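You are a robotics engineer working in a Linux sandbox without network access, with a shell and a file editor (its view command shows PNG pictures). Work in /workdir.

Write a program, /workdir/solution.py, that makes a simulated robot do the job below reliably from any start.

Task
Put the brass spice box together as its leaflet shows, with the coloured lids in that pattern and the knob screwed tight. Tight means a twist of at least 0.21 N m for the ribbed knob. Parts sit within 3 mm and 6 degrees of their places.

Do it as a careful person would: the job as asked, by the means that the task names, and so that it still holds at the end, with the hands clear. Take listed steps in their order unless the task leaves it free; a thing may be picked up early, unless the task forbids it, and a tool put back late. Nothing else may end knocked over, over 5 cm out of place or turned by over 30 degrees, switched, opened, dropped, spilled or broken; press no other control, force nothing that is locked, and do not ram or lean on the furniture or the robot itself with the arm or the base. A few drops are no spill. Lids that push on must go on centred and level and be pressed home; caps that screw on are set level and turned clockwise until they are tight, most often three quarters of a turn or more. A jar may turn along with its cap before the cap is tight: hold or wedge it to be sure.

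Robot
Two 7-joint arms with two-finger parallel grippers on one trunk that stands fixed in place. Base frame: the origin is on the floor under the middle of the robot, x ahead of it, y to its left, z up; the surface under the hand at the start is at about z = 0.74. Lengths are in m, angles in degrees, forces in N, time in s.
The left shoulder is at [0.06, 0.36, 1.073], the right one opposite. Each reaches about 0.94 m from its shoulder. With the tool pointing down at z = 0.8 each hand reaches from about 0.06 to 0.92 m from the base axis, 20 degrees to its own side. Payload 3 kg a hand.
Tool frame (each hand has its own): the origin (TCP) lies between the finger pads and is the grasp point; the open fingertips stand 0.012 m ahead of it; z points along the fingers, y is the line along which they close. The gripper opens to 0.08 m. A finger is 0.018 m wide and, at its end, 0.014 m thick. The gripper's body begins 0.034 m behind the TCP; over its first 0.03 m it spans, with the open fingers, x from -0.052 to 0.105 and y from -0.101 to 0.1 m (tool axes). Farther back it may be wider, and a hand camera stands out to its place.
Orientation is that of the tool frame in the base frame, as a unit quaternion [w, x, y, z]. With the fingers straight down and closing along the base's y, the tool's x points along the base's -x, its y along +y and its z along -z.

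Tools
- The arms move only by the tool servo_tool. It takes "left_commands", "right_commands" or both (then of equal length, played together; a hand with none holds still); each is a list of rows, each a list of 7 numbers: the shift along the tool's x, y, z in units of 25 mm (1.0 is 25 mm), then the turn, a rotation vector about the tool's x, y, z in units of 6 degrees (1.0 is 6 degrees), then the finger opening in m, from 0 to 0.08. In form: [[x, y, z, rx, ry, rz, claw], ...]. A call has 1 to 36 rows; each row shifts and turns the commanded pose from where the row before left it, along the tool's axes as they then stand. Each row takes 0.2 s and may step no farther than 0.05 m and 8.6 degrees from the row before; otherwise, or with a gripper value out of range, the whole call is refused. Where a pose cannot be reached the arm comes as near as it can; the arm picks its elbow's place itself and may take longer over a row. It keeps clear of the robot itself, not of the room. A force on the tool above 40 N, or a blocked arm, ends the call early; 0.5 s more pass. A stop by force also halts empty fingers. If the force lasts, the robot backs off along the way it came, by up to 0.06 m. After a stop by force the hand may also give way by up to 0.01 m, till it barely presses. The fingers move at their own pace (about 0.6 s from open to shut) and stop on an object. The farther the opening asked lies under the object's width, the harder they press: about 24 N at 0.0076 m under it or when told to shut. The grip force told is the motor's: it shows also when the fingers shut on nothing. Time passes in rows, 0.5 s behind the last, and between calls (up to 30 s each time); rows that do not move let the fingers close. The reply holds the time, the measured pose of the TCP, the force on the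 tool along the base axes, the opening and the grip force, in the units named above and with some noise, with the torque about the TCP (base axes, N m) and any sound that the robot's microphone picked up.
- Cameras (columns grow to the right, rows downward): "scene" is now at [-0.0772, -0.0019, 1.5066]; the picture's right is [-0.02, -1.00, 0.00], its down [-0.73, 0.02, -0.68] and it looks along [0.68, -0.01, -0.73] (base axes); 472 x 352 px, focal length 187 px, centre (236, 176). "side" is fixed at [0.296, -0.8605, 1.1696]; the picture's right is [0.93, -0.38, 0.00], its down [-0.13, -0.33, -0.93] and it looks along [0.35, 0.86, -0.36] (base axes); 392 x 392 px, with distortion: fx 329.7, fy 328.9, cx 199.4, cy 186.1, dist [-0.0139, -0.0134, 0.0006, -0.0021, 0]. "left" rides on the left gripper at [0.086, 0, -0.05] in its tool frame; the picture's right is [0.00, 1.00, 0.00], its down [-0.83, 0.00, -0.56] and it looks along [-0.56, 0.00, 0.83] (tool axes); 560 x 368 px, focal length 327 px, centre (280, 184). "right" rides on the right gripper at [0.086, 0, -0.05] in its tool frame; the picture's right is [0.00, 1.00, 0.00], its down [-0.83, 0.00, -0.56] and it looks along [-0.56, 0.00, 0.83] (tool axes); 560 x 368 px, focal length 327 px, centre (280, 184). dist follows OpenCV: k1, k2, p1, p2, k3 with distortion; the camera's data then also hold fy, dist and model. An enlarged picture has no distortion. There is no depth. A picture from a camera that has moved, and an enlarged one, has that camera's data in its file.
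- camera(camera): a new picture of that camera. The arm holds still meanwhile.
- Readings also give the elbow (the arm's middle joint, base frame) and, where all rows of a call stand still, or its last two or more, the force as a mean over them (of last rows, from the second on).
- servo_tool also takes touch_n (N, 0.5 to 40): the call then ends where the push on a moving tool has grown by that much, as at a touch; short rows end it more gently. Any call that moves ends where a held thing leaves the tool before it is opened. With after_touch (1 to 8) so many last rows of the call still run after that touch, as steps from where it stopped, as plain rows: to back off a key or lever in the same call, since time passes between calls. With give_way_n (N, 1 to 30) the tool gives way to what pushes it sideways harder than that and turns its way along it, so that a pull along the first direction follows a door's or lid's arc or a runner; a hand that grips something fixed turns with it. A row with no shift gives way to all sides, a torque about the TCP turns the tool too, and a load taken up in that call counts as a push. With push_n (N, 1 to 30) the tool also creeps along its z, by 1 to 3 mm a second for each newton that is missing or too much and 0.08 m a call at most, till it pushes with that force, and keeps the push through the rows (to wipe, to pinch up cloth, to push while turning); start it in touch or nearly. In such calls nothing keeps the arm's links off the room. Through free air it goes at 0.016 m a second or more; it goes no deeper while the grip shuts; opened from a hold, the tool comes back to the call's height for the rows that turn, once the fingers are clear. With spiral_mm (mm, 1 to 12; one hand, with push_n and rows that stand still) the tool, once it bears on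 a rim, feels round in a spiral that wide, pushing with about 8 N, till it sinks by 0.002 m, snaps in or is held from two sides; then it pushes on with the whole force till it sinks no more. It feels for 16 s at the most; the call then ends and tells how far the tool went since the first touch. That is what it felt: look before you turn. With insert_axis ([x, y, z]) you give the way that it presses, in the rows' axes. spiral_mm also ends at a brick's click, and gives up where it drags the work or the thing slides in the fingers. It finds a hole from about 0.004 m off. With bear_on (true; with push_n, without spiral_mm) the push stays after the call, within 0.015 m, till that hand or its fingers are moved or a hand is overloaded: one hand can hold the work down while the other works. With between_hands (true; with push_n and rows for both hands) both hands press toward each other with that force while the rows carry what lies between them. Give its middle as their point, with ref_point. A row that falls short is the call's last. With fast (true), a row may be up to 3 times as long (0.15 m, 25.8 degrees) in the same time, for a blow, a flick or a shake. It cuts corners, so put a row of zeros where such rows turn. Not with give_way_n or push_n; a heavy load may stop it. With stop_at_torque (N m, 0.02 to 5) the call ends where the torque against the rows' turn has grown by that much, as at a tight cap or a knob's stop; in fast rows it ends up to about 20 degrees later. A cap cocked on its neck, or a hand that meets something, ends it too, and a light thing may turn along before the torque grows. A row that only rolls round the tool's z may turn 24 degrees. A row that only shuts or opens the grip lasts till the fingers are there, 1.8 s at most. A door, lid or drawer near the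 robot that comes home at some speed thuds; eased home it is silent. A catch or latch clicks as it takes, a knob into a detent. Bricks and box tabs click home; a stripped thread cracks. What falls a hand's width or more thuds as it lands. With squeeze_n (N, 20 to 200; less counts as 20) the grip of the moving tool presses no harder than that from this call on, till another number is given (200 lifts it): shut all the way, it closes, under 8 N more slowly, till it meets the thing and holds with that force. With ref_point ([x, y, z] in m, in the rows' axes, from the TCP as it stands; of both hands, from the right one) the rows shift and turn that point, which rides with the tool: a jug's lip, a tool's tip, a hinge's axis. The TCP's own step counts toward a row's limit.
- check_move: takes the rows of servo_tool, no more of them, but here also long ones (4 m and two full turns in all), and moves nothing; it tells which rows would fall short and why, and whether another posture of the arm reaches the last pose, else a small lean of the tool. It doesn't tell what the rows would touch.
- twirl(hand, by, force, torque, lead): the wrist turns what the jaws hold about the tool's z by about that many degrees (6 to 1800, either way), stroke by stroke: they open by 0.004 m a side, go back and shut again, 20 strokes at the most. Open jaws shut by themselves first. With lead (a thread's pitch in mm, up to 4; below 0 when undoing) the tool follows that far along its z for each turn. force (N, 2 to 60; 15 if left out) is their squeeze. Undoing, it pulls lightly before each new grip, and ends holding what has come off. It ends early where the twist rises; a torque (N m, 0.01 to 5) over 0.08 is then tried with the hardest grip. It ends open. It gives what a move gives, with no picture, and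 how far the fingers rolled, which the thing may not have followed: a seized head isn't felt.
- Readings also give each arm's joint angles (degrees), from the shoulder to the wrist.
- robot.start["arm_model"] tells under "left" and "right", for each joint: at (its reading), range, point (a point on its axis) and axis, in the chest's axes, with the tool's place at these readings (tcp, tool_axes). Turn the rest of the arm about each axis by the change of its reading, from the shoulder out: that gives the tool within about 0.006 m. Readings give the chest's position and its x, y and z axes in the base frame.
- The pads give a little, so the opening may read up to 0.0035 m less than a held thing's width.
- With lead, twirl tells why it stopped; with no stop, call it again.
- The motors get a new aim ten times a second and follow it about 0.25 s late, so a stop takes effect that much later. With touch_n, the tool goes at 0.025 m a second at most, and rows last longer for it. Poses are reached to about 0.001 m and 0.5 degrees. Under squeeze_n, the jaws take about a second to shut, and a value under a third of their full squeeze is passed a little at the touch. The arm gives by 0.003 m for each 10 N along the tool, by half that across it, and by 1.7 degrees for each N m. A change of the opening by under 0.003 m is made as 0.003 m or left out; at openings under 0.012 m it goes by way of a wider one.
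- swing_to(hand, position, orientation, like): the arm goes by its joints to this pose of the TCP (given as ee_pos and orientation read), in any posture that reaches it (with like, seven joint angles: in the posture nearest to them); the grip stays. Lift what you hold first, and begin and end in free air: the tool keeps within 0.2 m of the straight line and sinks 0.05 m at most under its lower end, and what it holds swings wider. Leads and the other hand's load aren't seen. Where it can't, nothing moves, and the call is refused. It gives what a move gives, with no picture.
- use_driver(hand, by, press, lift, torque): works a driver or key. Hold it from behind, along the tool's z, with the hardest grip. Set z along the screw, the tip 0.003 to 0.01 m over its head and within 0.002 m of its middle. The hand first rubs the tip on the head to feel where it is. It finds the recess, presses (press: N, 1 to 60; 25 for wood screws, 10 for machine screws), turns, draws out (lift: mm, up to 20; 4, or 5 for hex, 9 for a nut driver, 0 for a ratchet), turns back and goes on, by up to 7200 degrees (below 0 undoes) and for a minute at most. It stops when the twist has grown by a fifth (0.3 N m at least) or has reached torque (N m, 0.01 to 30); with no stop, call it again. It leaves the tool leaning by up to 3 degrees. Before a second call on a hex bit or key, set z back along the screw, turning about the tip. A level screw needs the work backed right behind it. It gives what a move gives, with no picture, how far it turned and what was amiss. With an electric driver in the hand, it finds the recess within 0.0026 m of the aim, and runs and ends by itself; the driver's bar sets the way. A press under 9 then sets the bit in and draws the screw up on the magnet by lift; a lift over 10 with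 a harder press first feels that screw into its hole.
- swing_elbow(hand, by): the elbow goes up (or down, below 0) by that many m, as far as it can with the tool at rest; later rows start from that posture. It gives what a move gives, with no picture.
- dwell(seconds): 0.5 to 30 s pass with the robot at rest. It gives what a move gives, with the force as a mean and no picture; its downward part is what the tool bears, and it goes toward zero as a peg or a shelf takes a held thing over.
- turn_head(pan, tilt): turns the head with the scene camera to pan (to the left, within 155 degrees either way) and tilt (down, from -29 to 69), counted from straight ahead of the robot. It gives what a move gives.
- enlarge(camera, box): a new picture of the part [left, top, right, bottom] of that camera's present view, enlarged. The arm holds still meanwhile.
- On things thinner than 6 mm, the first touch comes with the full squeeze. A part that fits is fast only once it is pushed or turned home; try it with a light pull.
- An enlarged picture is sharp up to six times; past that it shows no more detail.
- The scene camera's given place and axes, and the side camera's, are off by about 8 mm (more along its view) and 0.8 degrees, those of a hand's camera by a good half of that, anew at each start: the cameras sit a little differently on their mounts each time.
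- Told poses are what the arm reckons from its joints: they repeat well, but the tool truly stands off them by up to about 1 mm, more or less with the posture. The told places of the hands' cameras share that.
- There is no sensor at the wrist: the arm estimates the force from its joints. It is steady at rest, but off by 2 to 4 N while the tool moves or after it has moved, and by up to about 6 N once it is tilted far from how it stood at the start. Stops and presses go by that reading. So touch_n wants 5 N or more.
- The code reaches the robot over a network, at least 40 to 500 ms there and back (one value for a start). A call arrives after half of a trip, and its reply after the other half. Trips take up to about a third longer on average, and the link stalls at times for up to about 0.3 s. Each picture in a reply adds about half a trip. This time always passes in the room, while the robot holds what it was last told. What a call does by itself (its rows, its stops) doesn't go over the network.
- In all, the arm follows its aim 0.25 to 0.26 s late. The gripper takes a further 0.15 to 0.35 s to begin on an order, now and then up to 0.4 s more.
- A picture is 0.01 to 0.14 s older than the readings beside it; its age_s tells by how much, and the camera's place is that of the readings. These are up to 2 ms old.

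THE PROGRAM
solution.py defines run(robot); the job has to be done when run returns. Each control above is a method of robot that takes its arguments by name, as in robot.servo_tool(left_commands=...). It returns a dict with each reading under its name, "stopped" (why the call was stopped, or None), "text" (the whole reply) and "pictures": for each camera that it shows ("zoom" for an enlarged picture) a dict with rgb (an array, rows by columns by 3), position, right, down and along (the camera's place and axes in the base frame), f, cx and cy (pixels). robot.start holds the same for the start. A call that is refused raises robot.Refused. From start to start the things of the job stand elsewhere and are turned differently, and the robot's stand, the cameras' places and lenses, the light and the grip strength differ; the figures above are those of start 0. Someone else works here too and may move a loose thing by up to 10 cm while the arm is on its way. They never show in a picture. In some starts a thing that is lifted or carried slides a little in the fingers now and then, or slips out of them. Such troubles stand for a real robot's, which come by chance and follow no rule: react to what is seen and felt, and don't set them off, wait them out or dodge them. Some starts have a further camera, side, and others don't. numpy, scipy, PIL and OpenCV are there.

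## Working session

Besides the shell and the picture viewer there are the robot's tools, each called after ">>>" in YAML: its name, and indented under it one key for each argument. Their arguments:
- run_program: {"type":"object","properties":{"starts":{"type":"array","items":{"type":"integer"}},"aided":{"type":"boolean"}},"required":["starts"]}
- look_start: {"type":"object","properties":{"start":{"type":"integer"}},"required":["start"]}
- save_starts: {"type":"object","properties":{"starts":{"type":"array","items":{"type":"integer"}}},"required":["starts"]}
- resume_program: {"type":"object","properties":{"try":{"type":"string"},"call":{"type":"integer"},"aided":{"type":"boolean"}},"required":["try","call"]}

Start 0 reads:
clock: 0.0
left_ee_pos: [0.5214, 0.165, 1.0834]
left_orientation: [0.0, 0.0, 1.0, 0.0]
left_wrist_force: [0.0, 0.0, 0.0]
left_wrist_torque: [0.0, 0.0, 0.0]
left_opening: 0.0802
left_gripper_force: 0.0
left_joint angles: [17.7, -8.5, 5.1, 126.4, 0.8, 62.0, 22.2]
left_elbow: [0.0911, 0.3432, 1.398]
right_ee_pos: [0.5139, -0.2709, 1.0782]
right_orientation: [0.001, 0.001, 1.0, 0.002]
right_wrist_force: [0.0, 0.0, 0.0]
right_wrist_torque: [0.0, 0.0, 0.0]
right_opening: 0.0802
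right_gripper_force: 0.0
right_joint angles: [5.4, -15.0, 5.4, 134.0, 1.8, 60.8, 9.8]
right_elbow: [0.057, -0.353, 1.3989]
chest position: [0.0001, -0.0001, 1.0731]
chest axes: [[1.0, 0.0004, 0.0], [-0.0004, 1.0, 0.0], [0.0, 0.0, 1.0]]
head pan, tilt: [-1.2, 46.9]
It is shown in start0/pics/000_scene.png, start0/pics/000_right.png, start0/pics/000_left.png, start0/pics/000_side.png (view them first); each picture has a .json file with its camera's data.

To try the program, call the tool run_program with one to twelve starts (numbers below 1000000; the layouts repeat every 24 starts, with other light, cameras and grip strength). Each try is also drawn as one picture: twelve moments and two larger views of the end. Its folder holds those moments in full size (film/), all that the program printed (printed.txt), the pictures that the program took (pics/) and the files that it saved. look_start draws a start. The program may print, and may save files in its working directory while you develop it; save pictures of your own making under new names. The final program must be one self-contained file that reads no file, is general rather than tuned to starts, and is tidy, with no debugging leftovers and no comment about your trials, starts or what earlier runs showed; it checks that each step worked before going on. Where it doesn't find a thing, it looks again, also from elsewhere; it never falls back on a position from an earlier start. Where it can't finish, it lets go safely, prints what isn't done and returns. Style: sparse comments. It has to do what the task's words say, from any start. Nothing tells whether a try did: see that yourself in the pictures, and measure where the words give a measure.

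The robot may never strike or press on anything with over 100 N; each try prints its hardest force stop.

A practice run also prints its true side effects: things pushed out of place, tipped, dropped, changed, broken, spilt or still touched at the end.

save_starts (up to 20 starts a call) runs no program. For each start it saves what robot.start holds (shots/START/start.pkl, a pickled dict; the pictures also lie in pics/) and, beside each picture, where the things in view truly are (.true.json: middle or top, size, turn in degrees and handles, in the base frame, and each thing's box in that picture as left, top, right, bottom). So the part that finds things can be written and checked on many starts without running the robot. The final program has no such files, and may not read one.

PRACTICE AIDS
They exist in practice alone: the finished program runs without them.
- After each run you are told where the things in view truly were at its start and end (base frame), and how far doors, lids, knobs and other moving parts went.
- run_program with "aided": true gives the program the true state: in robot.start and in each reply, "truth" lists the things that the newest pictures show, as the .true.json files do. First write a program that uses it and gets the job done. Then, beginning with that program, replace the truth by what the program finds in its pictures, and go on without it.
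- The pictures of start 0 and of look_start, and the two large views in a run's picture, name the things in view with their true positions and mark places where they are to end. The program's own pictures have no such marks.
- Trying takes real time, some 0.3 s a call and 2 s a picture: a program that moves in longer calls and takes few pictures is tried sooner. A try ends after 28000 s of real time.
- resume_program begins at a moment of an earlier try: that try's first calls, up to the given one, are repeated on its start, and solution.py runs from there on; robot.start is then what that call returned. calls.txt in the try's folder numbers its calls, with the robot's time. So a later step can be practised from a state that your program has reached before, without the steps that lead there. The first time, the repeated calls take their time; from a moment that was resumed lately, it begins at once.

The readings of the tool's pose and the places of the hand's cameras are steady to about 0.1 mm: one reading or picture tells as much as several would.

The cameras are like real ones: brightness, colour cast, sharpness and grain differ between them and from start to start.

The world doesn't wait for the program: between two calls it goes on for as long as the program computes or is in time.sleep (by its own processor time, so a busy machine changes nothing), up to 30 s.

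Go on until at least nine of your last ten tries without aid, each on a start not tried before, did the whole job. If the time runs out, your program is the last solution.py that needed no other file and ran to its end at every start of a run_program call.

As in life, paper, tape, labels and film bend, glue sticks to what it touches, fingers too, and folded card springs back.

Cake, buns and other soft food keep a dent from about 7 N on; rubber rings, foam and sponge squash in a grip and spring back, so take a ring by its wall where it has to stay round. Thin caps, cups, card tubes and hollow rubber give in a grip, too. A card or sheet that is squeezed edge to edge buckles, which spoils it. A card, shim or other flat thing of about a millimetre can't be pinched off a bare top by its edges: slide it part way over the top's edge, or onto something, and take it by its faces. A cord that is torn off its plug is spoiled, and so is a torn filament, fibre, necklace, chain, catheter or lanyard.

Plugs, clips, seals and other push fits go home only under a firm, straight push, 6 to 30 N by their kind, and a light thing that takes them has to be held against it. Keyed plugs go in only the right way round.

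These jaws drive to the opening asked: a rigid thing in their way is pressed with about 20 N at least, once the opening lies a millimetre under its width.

```bash
cd /workdir; ls -laR . | head -50; nproc; free -g; python3 -c "import numpy, scipy, cv2, PIL; print(numpy.__version__, scipy.__version__, cv2.__version__, PIL.__version__)"; python3 --version; for f in start0/pics/*.json; do echo $f; cat $f; echo; done
```

```text
.:
total 16
drwxr-xr-x  4 agent agent 4096 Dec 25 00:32 .
drwxr-xr-x 22 root  root  4096 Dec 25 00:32 ..
drwxr-xr-x  2 agent agent 4096 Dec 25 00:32 pics
drwxr-xr-x  3 agent agent 4096 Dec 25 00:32 start0

./pics:
total 8
drwxr-xr-x 2 agent agent 4096 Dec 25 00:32 .
drwxr-xr-x 4 agent agent 4096 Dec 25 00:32 ..

./start0:
total 12
drwxr-xr-x 3 agent agent 4096 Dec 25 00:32 .
drwxr-xr-x 4 agent agent 4096 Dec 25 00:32 ..
drwxr-xr-x 2 agent agent 4096 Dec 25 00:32 pics

./start0/pics:
total 1124
drwxr-xr-x 2 agent agent   4096 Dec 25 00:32 .
drwxr-xr-x 3 agent agent   4096 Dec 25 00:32 ..
-rw-r--r-- 1 agent agent    197 Jan  1  1970 000_left.json
-rw-r--r-- 1 agent agent 273594 Jan  1  1970 000_left.png
-rw-r--r-- 1 agent agent    196 Jan  1  1970 000_right.json
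-rw-r--r-- 1 agent agent 313381 Jan  1  1970 000_right.png
-rw-r--r-- 1 agent agent    201 Jan  1  1970 000_scene.json
-rw-r--r-- 1 agent agent 285747 Jan  1  1970 000_scene.png
-rw-r--r-- 1 agent agent    278 Jan  1  1970 000_side.json
-rw-r--r-- 1 agent agent 249752 Jan  1  1970 000_side.png
2
               total        used        free      shared  buff/cache   available
Mem:               3           0           3           0           0           3
Swap:              0           0           0
2.3.5 1.16.1 4.12.0 12.3.0
Python 3.13.15
start0/pics/000_left.json
{"position": [0.4352, 0.1655, 1.1332], "right": [-0.0005, 1.0, -0.0009], "down": [0.8263, 0.0009, 0.5633], "along": [0.5633, -0.0005, -0.8263], "f": 326.9, "cx": 280.0, "cy": 184.0, "age_s": 0.066}
start0/pics/000_right.json
{"position": [0.4271, -0.2706, 1.1283], "right": [0.0002, 1.0, 0.0024], "down": [0.8256, -0.0015, 0.5643], "along": [0.5643, 0.0019, -0.8256], "f": 326.9, "cx": 280.0, "cy": 184.0, "age_s": 0.075}
start0/pics/000_scene.json
{"position": [-0.0772, -0.0019, 1.5066], "right": [-0.0213, -0.9998, 0.0], "down": [-0.7304, 0.0156, -0.6828], "along": [0.6827, -0.0146, -0.7306], "f": 186.6, "cx": 236.0, "cy": 176.0, "age_s": 0.083}
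start0/pics/000_side.json
{"position": [0.296, -0.8605, 1.1696], "right": [0.9269, -0.3753, 0.0], "down": [-0.1349, -0.3333, -0.9331], "along": [0.3502, 0.8649, -0.3596], "f": 329.7, "cx": 199.4, "cy": 186.1, "fy": 328.9, "dist": [-0.0139, -0.0134, 0.0006, -0.0021, 0], "model": "radial", "age_s": 0.095}
```

View /workdir/start0/pics/000_scene.png

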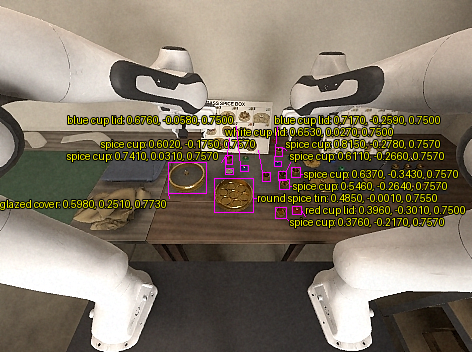

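View /workdir/start0/pics/000_right.png

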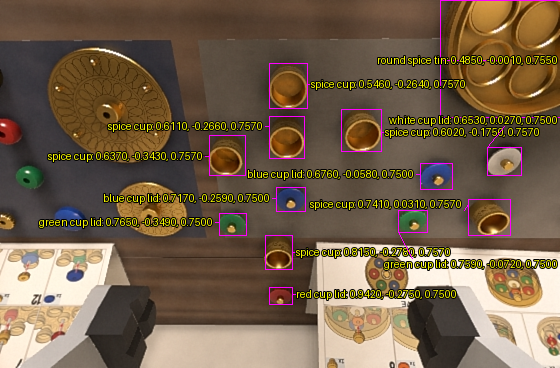

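View /workdir/start0/pics/000_left.png

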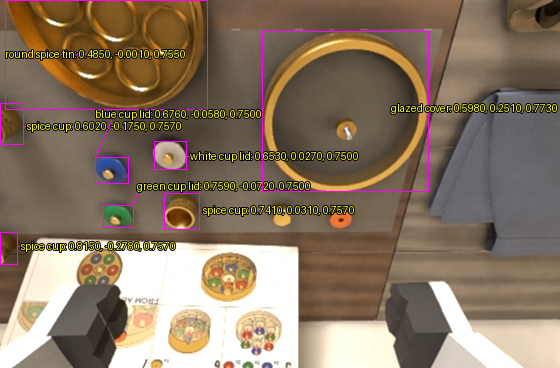

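View /workdir/start0/pics/000_side.png

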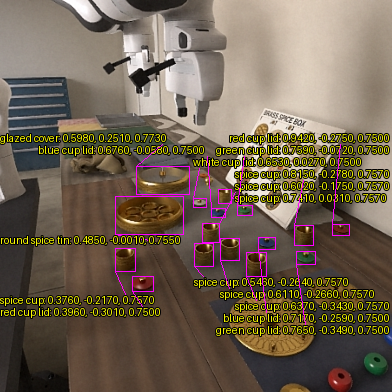

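>>> save_starts:
  starts: [0,1,2,3,4,5,6,7,8,9,10,11]

```text
shots/0: start.pkl, pics/000_scene.true.json, pics/000_right.true.json, pics/000_left.true.json, pics/000_side.true.json
shots/1: start.pkl, pics/000_scene.true.json, pics/000_right.true.json, pics/000_left.true.json, pics/000_side.true.json
shots/2: start.pkl, pics/000_scene.true.json, pics/000_right.true.json, pics/000_left.true.json, pics/000_side.true.json
shots/3: start.pkl, pics/000_scene.true.json, pics/000_right.true.json, pics/000_left.true.json, pics/000_side.true.json
shots/4: start.pkl, pics/000_scene.true.json, pics/000_right.true.json, pics/000_left.true.json, pics/000_side.true.json
shots/5: start.pkl, pics/000_scene.true.json, pics/000_right.true.json, pics/000_left.true.json, pics/000_side.true.json
shots/6: start.pkl, pics/000_scene.true.json, pics/000_right.true.json, pics/000_left.true.json, pics/000_side.true.json
shots/7: start.pkl, pics/000_scene.true.json, pics/000_right.true.json, pics/000_left.true.json, pics/000_side.true.json
shots/8: start.pkl, pics/000_scene.true.json, pics/000_right.true.json, pics/000_left.true.json, pics/000_side.true.json
shots/9: start.pkl, pics/000_scene.true.json, pics/000_right.true.json, pics/000_left.true.json, pics/000_side.true.json
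shots/10: start.pkl, pics/000_scene.true.json, pics/000_right.true.json, pics/000_left.true.json, pics/000_side.true.json
shots/11: start.pkl, pics/000_scene.true.json, pics/000_right.true.json, pics/000_left.true.json, pics/000_side.true.json
```

```bash
cd /workdir; ls shots/0 shots/0/pics; for c in scene right left side; do echo $c; cat shots/0/pics/000_$c.true.json; echo; done; python3 -c "
import pickle
s=pickle.load(open('shots/0/start.pkl','rb'))
for k,v in s.items():
    if k=='pictures':
        for c,p in v.items(): print(c,{a:(b if a!='rgb' else b.shape) for a,b in p.items()})
    else: print(k,v)
"
```

```text
shots/0:
pics
start.pkl

shots/0/pics:
000_left.json
000_left.png
000_left.true.json
000_right.json
000_right.png
000_right.true.json
000_scene.json
000_scene.png
000_scene.true.json
000_side.json
000_side.png
000_side.true.json
scene
{"time_s": 0.0, "things": [{"name": "round spice tin", "centre": [0.485, -0.001, 0.755], "size": [0.194, 0.194, 0.031], "yaw": 14.0, "tilt": 0, "foot_top_z": [0.74, 0.771], "box": [214, 178, 253, 212]}, {"name": "spice cup", "centre": [0.741, 0.031, 0.757], "size": [0.042, 0.042, 0.034], "yaw": -170.0, "tilt": 0, "foot_top_z": [0.74, 0.774], "box": [225, 155, 232, 164]}, {"name": "spice cup", "centre": [0.546, -0.264, 0.757], "size": [0.042, 0.042, 0.034], "yaw": 83.0, "tilt": 0, "foot_top_z": [0.74, 0.774], "box": [279, 179, 289, 189]}, {"name": "spice cup", "centre": [0.611, -0.266, 0.757], "size": [0.042, 0.042, 0.034], "yaw": 71.0, "tilt": 0, "foot_top_z": [0.74, 0.774], "box": [278, 171, 286, 180]}, {"name": "spice cup", "centre": [0.602, -0.175, 0.757], "size": [0.042, 0.042, 0.034], "yaw": 74.0, "tilt": 0, "foot_top_z": [0.74, 0.774], "box": [262, 172, 270, 181]}, {"name": "spice cup", "centre": [0.637, -0.343, 0.757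], "size": [0.042, 0.042, 0.034], "yaw": 154.0, "tilt": 0, "foot_top_z": [0.74, 0.774], "box": [291, 167, 300, 177]}, {"name": "spice cup", "centre": [0.376, -0.217, 0.757], "size": [0.042, 0.042, 0.034], "yaw": 130.0, "tilt": 0, "foot_top_z": [0.74, 0.774], "box": [275, 207, 286, 218]}, {"name": "spice cup", "centre": [0.815, -0.278, 0.757], "size": [0.042, 0.042, 0.034], "yaw": 46.0, "tilt": 0, "foot_top_z": [0.74, 0.774], "box": [275, 147, 282, 156]}, {"name": "white cup lid", "centre": [0.653, 0.027, 0.75], "size": [0.042, 0.042, 0.02], "yaw": 79.0, "tilt": 0, "foot_top_z": [0.74, 0.76], "box": [225, 168, 233, 174]}, {"name": "red cup lid", "centre": [0.396, -0.301, 0.75], "size": [0.042, 0.042, 0.02], "yaw": -120.0, "tilt": 0, "foot_top_z": [0.74, 0.76], "box": [292, 206, 301, 214]}, {"name": "green cup lid", "centre": [0.759, -0.072, 0.75], "size": [0.042, 0.042, 0.02], "yaw": 61.0, "tilt": 0, "foot_top_z": [0.74, 0.76]}, {"name": "blue cup lid", "centre": [0.717, -0.259, 0.75], "size": [0.042, 0.042, 0.02], "yaw": 178.0, "tilt": 0, "foot_top_z": [0.74, 0.76], "box": [274, 161, 281, 166]}, {"name": "red cup lid", "centre": [0.942, -0.275, 0.75], "size": [0.042, 0.042, 0.02], "yaw": -29.0, "tilt": 0, "foot_top_z": [0.74, 0.76]}, {"name": "green cup lid", "centre": [0.765, -0.349, 0.75], "size": [0.042, 0.042, 0.02], "yaw": -14.0, "tilt": 0, "foot_top_z": [0.74, 0.76]}, {"name": "blue cup lid", "centre": [0.676, -0.058, 0.75], "size": [0.042, 0.042, 0.02], "yaw": -164.0, "tilt": 0, "foot_top_z": [0.74, 0.76], "box": [240, 165, 248, 171]}, {"name": "glazed cover", "centre": [0.598, 0.251, 0.773], "size": [0.195, 0.195, 0.067], "yaw": -89.0, "tilt": 0, "foot_top_z": [0.74, 0.807], "box": [168, 162, 206, 193]}]}
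right
{"time_s": 0.0, "things": [{"name": "round spice tin", "centre": [0.485, -0.001, 0.755], "size": [0.194, 0.194, 0.031], "yaw": 14.0, "tilt": 0, "foot_top_z": [0.74, 0.771], "box": [440, 0, 560, 117]}, {"name": "spice cup", "centre": [0.741, 0.031, 0.757], "size": [0.042, 0.042, 0.034], "yaw": -170.0, "tilt": 0, "foot_top_z": [0.74, 0.774], "box": [468, 199, 510, 235]}, {"name": "spice cup", "centre": [0.546, -0.264, 0.757], "size": [0.042, 0.042, 0.034], "yaw": 83.0, "tilt": 0, "foot_top_z": [0.74, 0.774], "box": [269, 63, 307, 108]}, {"name": "spice cup", "centre": [0.611, -0.266, 0.757], "size": [0.042, 0.042, 0.034], "yaw": 71.0, "tilt": 0, "foot_top_z": [0.74, 0.774], "box": [269, 116, 304, 158]}, {"name": "spice cup", "centre": [0.602, -0.175, 0.757], "size": [0.042, 0.042, 0.034], "yaw": 74.0, "tilt": 0, "foot_top_z": [0.74, 0.774], "box": [341, 109, 381, 151]}, {"name": "spice cup", "centre": [0.637, -0.343, 0.757], "size": [0.042, 0.042, 0.034], "yaw": 154.0, "tilt": 0, "foot_top_z": [0.74, 0.774], "box": [209, 135, 245, 175]}, {"name": "spice cup", "centre": [0.376, -0.217, 0.757], "size": [0.042, 0.042, 0.034], "yaw": 130.0, "tilt": 0, "foot_top_z": [0.74, 0.774]}, {"name": "spice cup", "centre": [0.815, -0.278, 0.757], "size": [0.042, 0.042, 0.034], "yaw": 46.0, "tilt": 0, "foot_top_z": [0.74, 0.774], "box": [265, 235, 292, 269]}, {"name": "white cup lid", "centre": [0.653, 0.027, 0.75], "size": [0.042, 0.042, 0.02], "yaw": 79.0, "tilt": 0, "foot_top_z": [0.74, 0.76], "box": [487, 147, 521, 175]}, {"name": "red cup lid", "centre": [0.396, -0.301, 0.75], "size": [0.042, 0.042, 0.02], "yaw": -120.0, "tilt": 0, "foot_top_z": [0.74, 0.76]}, {"name": "green cup lid", "centre": [0.759, -0.072, 0.75], "size": [0.042, 0.042, 0.02], "yaw": 61.0, "tilt": 0, "foot_top_z":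 [0.74, 0.76], "box": [398, 210, 427, 232]}, {"name": "blue cup lid", "centre": [0.717, -0.259, 0.75], "size": [0.042, 0.042, 0.02], "yaw": 178.0, "tilt": 0, "foot_top_z": [0.74, 0.76], "box": [276, 187, 305, 211]}, {"name": "red cup lid", "centre": [0.942, -0.275, 0.75], "size": [0.042, 0.042, 0.02], "yaw": -29.0, "tilt": 0, "foot_top_z": [0.74, 0.76], "box": [269, 287, 292, 304]}, {"name": "green cup lid", "centre": [0.765, -0.349, 0.75], "size": [0.042, 0.042, 0.02], "yaw": -14.0, "tilt": 0, "foot_top_z": [0.74, 0.76], "box": [219, 213, 246, 235]}, {"name": "blue cup lid", "centre": [0.676, -0.058, 0.75], "size": [0.042, 0.042, 0.02], "yaw": -164.0, "tilt": 0, "foot_top_z": [0.74, 0.76], "box": [420, 163, 452, 189]}, {"name": "glazed cover", "centre": [0.598, 0.251, 0.773], "size": [0.195, 0.195, 0.067], "yaw": -89.0, "tilt": 0, "foot_top_z": [0.74, 0.807]}]}
left
{"time_s": 0.0, "things": [{"name": "round spice tin", "centre": [0.485, -0.001, 0.755], "size": [0.194, 0.194, 0.031], "yaw": 14.0, "tilt": 0, "foot_top_z": [0.74, 0.771], "box": [5, 0, 207, 109]}, {"name": "spice cup", "centre": [0.741, 0.031, 0.757], "size": [0.042, 0.042, 0.034], "yaw": -170.0, "tilt": 0, "foot_top_z": [0.74, 0.774], "box": [164, 193, 199, 229]}, {"name": "spice cup", "centre": [0.546, -0.264, 0.757], "size": [0.042, 0.042, 0.034], "yaw": 83.0, "tilt": 0, "foot_top_z": [0.74, 0.774]}, {"name": "spice cup", "centre": [0.611, -0.266, 0.757], "size": [0.042, 0.042, 0.034], "yaw": 71.0, "tilt": 0, "foot_top_z": [0.74, 0.774]}, {"name": "spice cup", "centre": [0.602, -0.175, 0.757], "size": [0.042, 0.042, 0.034], "yaw": 74.0, "tilt": 0, "foot_top_z": [0.74, 0.774], "box": [0, 103, 23, 144]}, {"name": "spice cup", "centre": [0.637, -0.343, 0.757], "size": [0.042, 0.042, 0.034], "yaw": 154.0, "tilt":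 0, "foot_top_z": [0.74, 0.774]}, {"name": "spice cup", "centre": [0.376, -0.217, 0.757], "size": [0.042, 0.042, 0.034], "yaw": 130.0, "tilt": 0, "foot_top_z": [0.74, 0.774]}, {"name": "spice cup", "centre": [0.815, -0.278, 0.757], "size": [0.042, 0.042, 0.034], "yaw": 46.0, "tilt": 0, "foot_top_z": [0.74, 0.774], "box": [0, 232, 17, 264]}, {"name": "white cup lid", "centre": [0.653, 0.027, 0.75], "size": [0.042, 0.042, 0.02], "yaw": 79.0, "tilt": 0, "foot_top_z": [0.74, 0.76], "box": [154, 141, 186, 169]}, {"name": "red cup lid", "centre": [0.396, -0.301, 0.75], "size": [0.042, 0.042, 0.02], "yaw": -120.0, "tilt": 0, "foot_top_z": [0.74, 0.76]}, {"name": "green cup lid", "centre": [0.759, -0.072, 0.75], "size": [0.042, 0.042, 0.02], "yaw": 61.0, "tilt": 0, "foot_top_z": [0.74, 0.76], "box": [103, 205, 133, 227]}, {"name": "blue cup lid", "centre": [0.717, -0.259, 0.75], "size": [0.042, 0.042, 0.02], "yaw": 178.0, "tilt": 0, "foot_top_z": [0.74, 0.76]}, {"name": "red cup lid", "centre": [0.942, -0.275, 0.75], "size": [0.042, 0.042, 0.02], "yaw": -29.0, "tilt": 0, "foot_top_z": [0.74, 0.76]}, {"name": "green cup lid", "centre": [0.765, -0.349, 0.75], "size": [0.042, 0.042, 0.02], "yaw": -14.0, "tilt": 0, "foot_top_z": [0.74, 0.76]}, {"name": "blue cup lid", "centre": [0.676, -0.058, 0.75], "size": [0.042, 0.042, 0.02], "yaw": -164.0, "tilt": 0, "foot_top_z": [0.74, 0.76], "box": [95, 157, 128, 183]}, {"name": "glazed cover", "centre": [0.598, 0.251, 0.773], "size": [0.195, 0.195, 0.067], "yaw": -89.0, "tilt": 0, "foot_top_z": [0.74, 0.807], "box": [262, 31, 428, 191]}]}
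side
{"time_s": 0.0, "things": [{"name": "round spice tin", "centre": [0.485, -0.001, 0.755], "size": [0.194, 0.194, 0.031], "yaw": 14.0, "tilt": 0, "foot_top_z": [0.74, 0.771], "box": [115, 196, 183, 234]}, {"name": "spice cup", "centre": [0.741, 0.031, 0.757], "size": [0.042, 0.042, 0.034], "yaw": -170.0, "tilt": 0, "foot_top_z": [0.74, 0.774], "box": [218, 189, 231, 203]}, {"name": "spice cup", "centre": [0.546, -0.264, 0.757], "size": [0.042, 0.042, 0.034], "yaw": 83.0, "tilt": 0, "foot_top_z": [0.74, 0.774], "box": [194, 243, 213, 266]}, {"name": "spice cup", "centre": [0.611, -0.266, 0.757], "size": [0.042, 0.042, 0.034], "yaw": 71.0, "tilt": 0, "foot_top_z": [0.74, 0.774], "box": [220, 238, 239, 260]}, {"name": "spice cup", "centre": [0.602, -0.175, 0.757], "size": [0.042, 0.042, 0.034], "yaw": 74.0, "tilt": 0, "foot_top_z": [0.74, 0.774], "box": [202, 223, 219, 242]}, {"name": "spice cup", "centre": [0.637, -0.343, 0.757], "size": [0.042, 0.042, 0.034], "yaw": 154.0, "tilt": 0, "foot_top_z": [0.74, 0.774], "box": [246, 252, 266, 276]}, {"name": "spice cup", "centre": [0.376, -0.217, 0.757], "size": [0.042, 0.042, 0.034], "yaw": 130.0, "tilt": 0, "foot_top_z": [0.74, 0.774], "box": [115, 248, 135, 271]}, {"name": "spice cup", "centre": [0.815, -0.278, 0.757], "size": [0.042, 0.042, 0.034], "yaw": 46.0, "tilt": 0, "foot_top_z": [0.74, 0.774], "box": [294, 225, 313, 245]}, {"name": "white cup lid", "centre": [0.653, 0.027, 0.75], "size": [0.042, 0.042, 0.02], "yaw": 79.0, "tilt": 0, "foot_top_z": [0.74, 0.76], "box": [193, 198, 206, 207]}, {"name": "red cup lid", "centre": [0.396, -0.301, 0.75], "size": [0.042, 0.042, 0.02], "yaw": -120.0, "tilt": 0, "foot_top_z": [0.74, 0.76], "box": [132, 276, 153, 291]}, {"name": "green cup lid", "centre": [0.759, -0.072, 0.75],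 "size": [0.042, 0.042, 0.02], "yaw": 61.0, "tilt": 0, "foot_top_z": [0.74, 0.76], "box": [237, 205, 252, 215]}, {"name": "blue cup lid", "centre": [0.717, -0.259, 0.75], "size": [0.042, 0.042, 0.02], "yaw": 178.0, "tilt": 0, "foot_top_z": [0.74, 0.76], "box": [258, 237, 275, 249]}, {"name": "red cup lid", "centre": [0.942, -0.275, 0.75], "size": [0.042, 0.042, 0.02], "yaw": -29.0, "tilt": 0, "foot_top_z": [0.74, 0.76], "box": [332, 224, 349, 235]}, {"name": "green cup lid", "centre": [0.765, -0.349, 0.75], "size": [0.042, 0.042, 0.02], "yaw": -14.0, "tilt": 0, "foot_top_z": [0.74, 0.76], "box": [296, 251, 315, 264]}, {"name": "blue cup lid", "centre": [0.676, -0.058, 0.75], "size": [0.042, 0.042, 0.02], "yaw": -164.0, "tilt": 0, "foot_top_z": [0.74, 0.76], "box": [211, 208, 225, 217]}, {"name": "glazed cover", "centre": [0.598, 0.251, 0.773], "size": [0.195, 0.195, 0.067], "yaw": -89.0, "tilt": 0, "foot_top_z": [0.74, 0.807], "box": [136, 166, 189, 194]}]}
stopped None
text clock: 0.0
left_ee_pos: [0.5214, 0.165, 1.0834]
left_orientation: [0.0, 0.0, 1.0, 0.0]
left_wrist_force: [0.0, 0.0, 0.0]
left_wrist_torque: [0.0, 0.0, 0.0]
left_opening: 0.0802
left_gripper_force: 0.0
left_joint angles: [17.7, -8.5, 5.1, 126.4, 0.8, 62.0, 22.2]
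left_elbow: [0.0911, 0.3432, 1.398]
right_ee_pos: [0.5139, -0.2709, 1.0782]
right_orientation: [0.001, 0.001, 1.0, 0.002]
right_wrist_force: [0.0, 0.0, 0.0]
right_wrist_torque: [0.0, 0.0, 0.0]
right_opening: 0.0802
right_gripper_force: 0.0
right_joint angles: [5.4, -15.0, 5.4, 134.0, 1.8, 60.8, 9.8]
right_elbow: [0.057, -0.353, 1.3989]
chest position: [0.0001, -0.0001, 1.0731]
chest axes: [[1.0, 0.0004, 0.0], [-0.0004, 1.0, 0.0], [0.0, 0.0, 1.0]]
head pan, tilt: [-1.2, 46.9]
clock 0.0
left_ee_pos [0.5214, 0.165, 1.0834]
left_orientation [0.0, 0.0, 1.0, 0.0]
left_wrist_force [0.0, 0.0, 0.0]
left_wrist_torque [0.0, 0.0, 0.0]
left_opening 0.0802
left_gripper_force 0.0
left_joint angles [17.7, -8.5, 5.1, 126.4, 0.8, 62.0, 22.2]
left_elbow [0.0911, 0.3432, 1.398]
right_ee_pos [0.5139, -0.2709, 1.0782]
right_orientation [0.001, 0.001, 1.0, 0.002]
right_wrist_force [0.0, 0.0, 0.0]
right_wrist_torque [0.0, 0.0, 0.0]
right_opening 0.0802
right_gripper_force 0.0
right_joint angles [5.4, -15.0, 5.4, 134.0, 1.8, 60.8, 9.8]
right_elbow [0.057, -0.353, 1.3989]
chest position [0.0001, -0.0001, 1.0731]
chest axes [[1.0, 0.0004, 0.0], [-0.0004, 1.0, 0.0], [0.0, 0.0, 1.0]]
head pan, tilt [-1.2, 46.9]
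scene {'position': array([-0.0772, -0.0019,  1.5066]), 'right': array([-0.0213, -0.9998,  0.    ]), 'down': array([-0.7304,  0.0156, -0.6828]), 'along': array([ 0.6827, -0.0146, -0.7306]), 'f': 186.6, 'cx': 236.0, 'cy': 176.0, 'age_s': 0.083, 'rgb': (352, 472, 3)}
right {'position': array([ 0.4271, -0.2706,  1.1283]), 'right': array([2.0e-04, 1.0e+00, 2.4e-03]), 'down': array([ 0.8256, -0.0015,  0.5643]), 'along': array([ 0.5643,  0.0019, -0.8256]), 'f': 326.9, 'cx': 280.0, 'cy': 184.0, 'age_s': 0.075, 'rgb': (368, 560, 3)}
left {'position': array([0.4352, 0.1655, 1.1332]), 'right': array([-5.e-04,  1.e+00, -9.e-04]), 'down': array([0.8263, 0.0009, 0.5633]), 'along': array([ 5.633e-01, -5.000e-04, -8.263e-01]), 'f': 326.9, 'cx': 280.0, 'cy': 184.0, 'age_s': 0.066, 'rgb': (368, 560, 3)}
side {'position': array([ 0.296 , -0.8605,  1.1696]), 'right': array([ 0.9269, -0.3753,  0.    ]), 'down': array([-0.1349, -0.3333, -0.9331]), 'along': array([ 0.3502,  0.8649, -0.3596]), 'f': 329.7, 'cx': 199.4, 'cy': 186.1, 'fy': 328.9, 'dist': array([-0.0139, -0.0134,  0.0006, -0.0021,  0.    ]), 'model': 'radial', 'age_s': 0.095, 'rgb': (392, 392, 3)}
arm_model {'left': {'at': [17.66, -8.46, 5.07, 126.4, 0.85, 62.01, 22.22], 'range': [[-164.0, 164.0], [-99.0, 99.0], [-164.0, 164.0], [6.0, 174.0], [-164.0, 164.0], [-33.0, 179.0], [-209.0, 119.0]], 'point': [[0.06, 0.36, 0.0], [0.06, 0.36, 0.0], [0.0157, 0.3741, 0.3126], [0.0909, 0.3425, 0.3247], [0.4401, 0.1982, 0.2174], [0.4401, 0.1982, 0.2174], [0.5216, 0.1648, 0.1104]], 'axis': [[0.0, 0.0, -1.0], [0.3033, 0.9529, 0.0], [0.1402, -0.0446, -0.9891], [0.3854, 0.9227, 0.013], [-0.8173, 0.3348, 0.469], [0.379, 0.9254, -0.0001], [-0.0002, 0.0002, 1.0]], 'slides': [False, False, False, False, False, False, False], 'tcp': [0.5216, 0.1648, 0.0104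], 'tool_axes': [[-1.0, 0.0009, -0.0002], [0.0009, 1.0, -0.0002], [0.0002, -0.0002, -1.0]]}, 'right': {'at': [5.39, -15.01, 5.35, 134.01, 1.77, 60.85, 9.79], 'range': [[-164.0, 164.0], [-99.0, 99.0], [-164.0, 164.0], [6.0, 174.0], [-164.0, 164.0], [-33.0, 179.0], [-209.0, 119.0]], 'point': [[0.06, -0.36, 0.0], [0.06, -0.36, 0.0], [-0.0215, -0.3677, 0.3052], [0.0568, -0.3526, 0.3265], [0.4266, -0.2864, 0.2121], [0.4266, -0.2864, 0.2121], [0.5135, -0.2713, 0.1053]], 'axis': [[0.0, 0.0, 1.0], [-0.0939, 0.9956, 0.0], [-0.2579, -0.0243, 0.9659], [-0.1832, 0.9828, -0.0242], [0.8615, 0.1486, -0.4856], [-0.1685, 0.9857, 0.0028], [0.0013, 0.0031, -1.0]], 'slides': [False, False, False, False, False, False, False], 'tcp': [0.5137, -0.271, 0.0053], 'tool_axes': [[-1.0, 0.0016, -0.0013], [0.0016, 1.0, 0.0031], [0.0013, 0.0031, -1.0]]}}
```

>>> save_starts:
  starts: [12,13,14,15,16,17,18,19,20,21,22,23]

```text
shots/12: start.pkl, pics/000_scene.true.json, pics/000_right.true.json, pics/000_left.true.json, pics/000_side.true.json
shots/13: start.pkl, pics/000_scene.true.json, pics/000_right.true.json, pics/000_left.true.json, pics/000_side.true.json
shots/14: start.pkl, pics/000_scene.true.json, pics/000_right.true.json, pics/000_left.true.json, pics/000_side.true.json
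shots/15: start.pkl, pics/000_scene.true.json, pics/000_right.true.json, pics/000_left.true.json, pics/000_side.true.json
shots/16: start.pkl, pics/000_scene.true.json, pics/000_right.true.json, pics/000_left.true.json, pics/000_side.true.json
shots/17: start.pkl, pics/000_scene.true.json, pics/000_right.true.json, pics/000_left.true.json, pics/000_side.true.json
shots/18: start.pkl, pics/000_scene.true.json, pics/000_right.true.json, pics/000_left.true.json, pics/000_side.true.json
shots/19: start.pkl, pics/000_scene.true.json, pics/000_right.true.json, pics/000_left.true.json, pics/000_side.true.json
shots/20: start.pkl, pics/000_scene.true.json, pics/000_right.true.json, pics/000_left.true.json, pics/000_side.true.json
shots/21: start.pkl, pics/000_scene.true.json, pics/000_right.true.json, pics/000_left.true.json, pics/000_side.true.json
shots/22: start.pkl, pics/000_scene.true.json, pics/000_right.true.json, pics/000_left.true.json, pics/000_side.true.json
shots/23: start.pkl, pics/000_scene.true.json, pics/000_right.true.json, pics/000_left.true.json, pics/000_side.true.json
```

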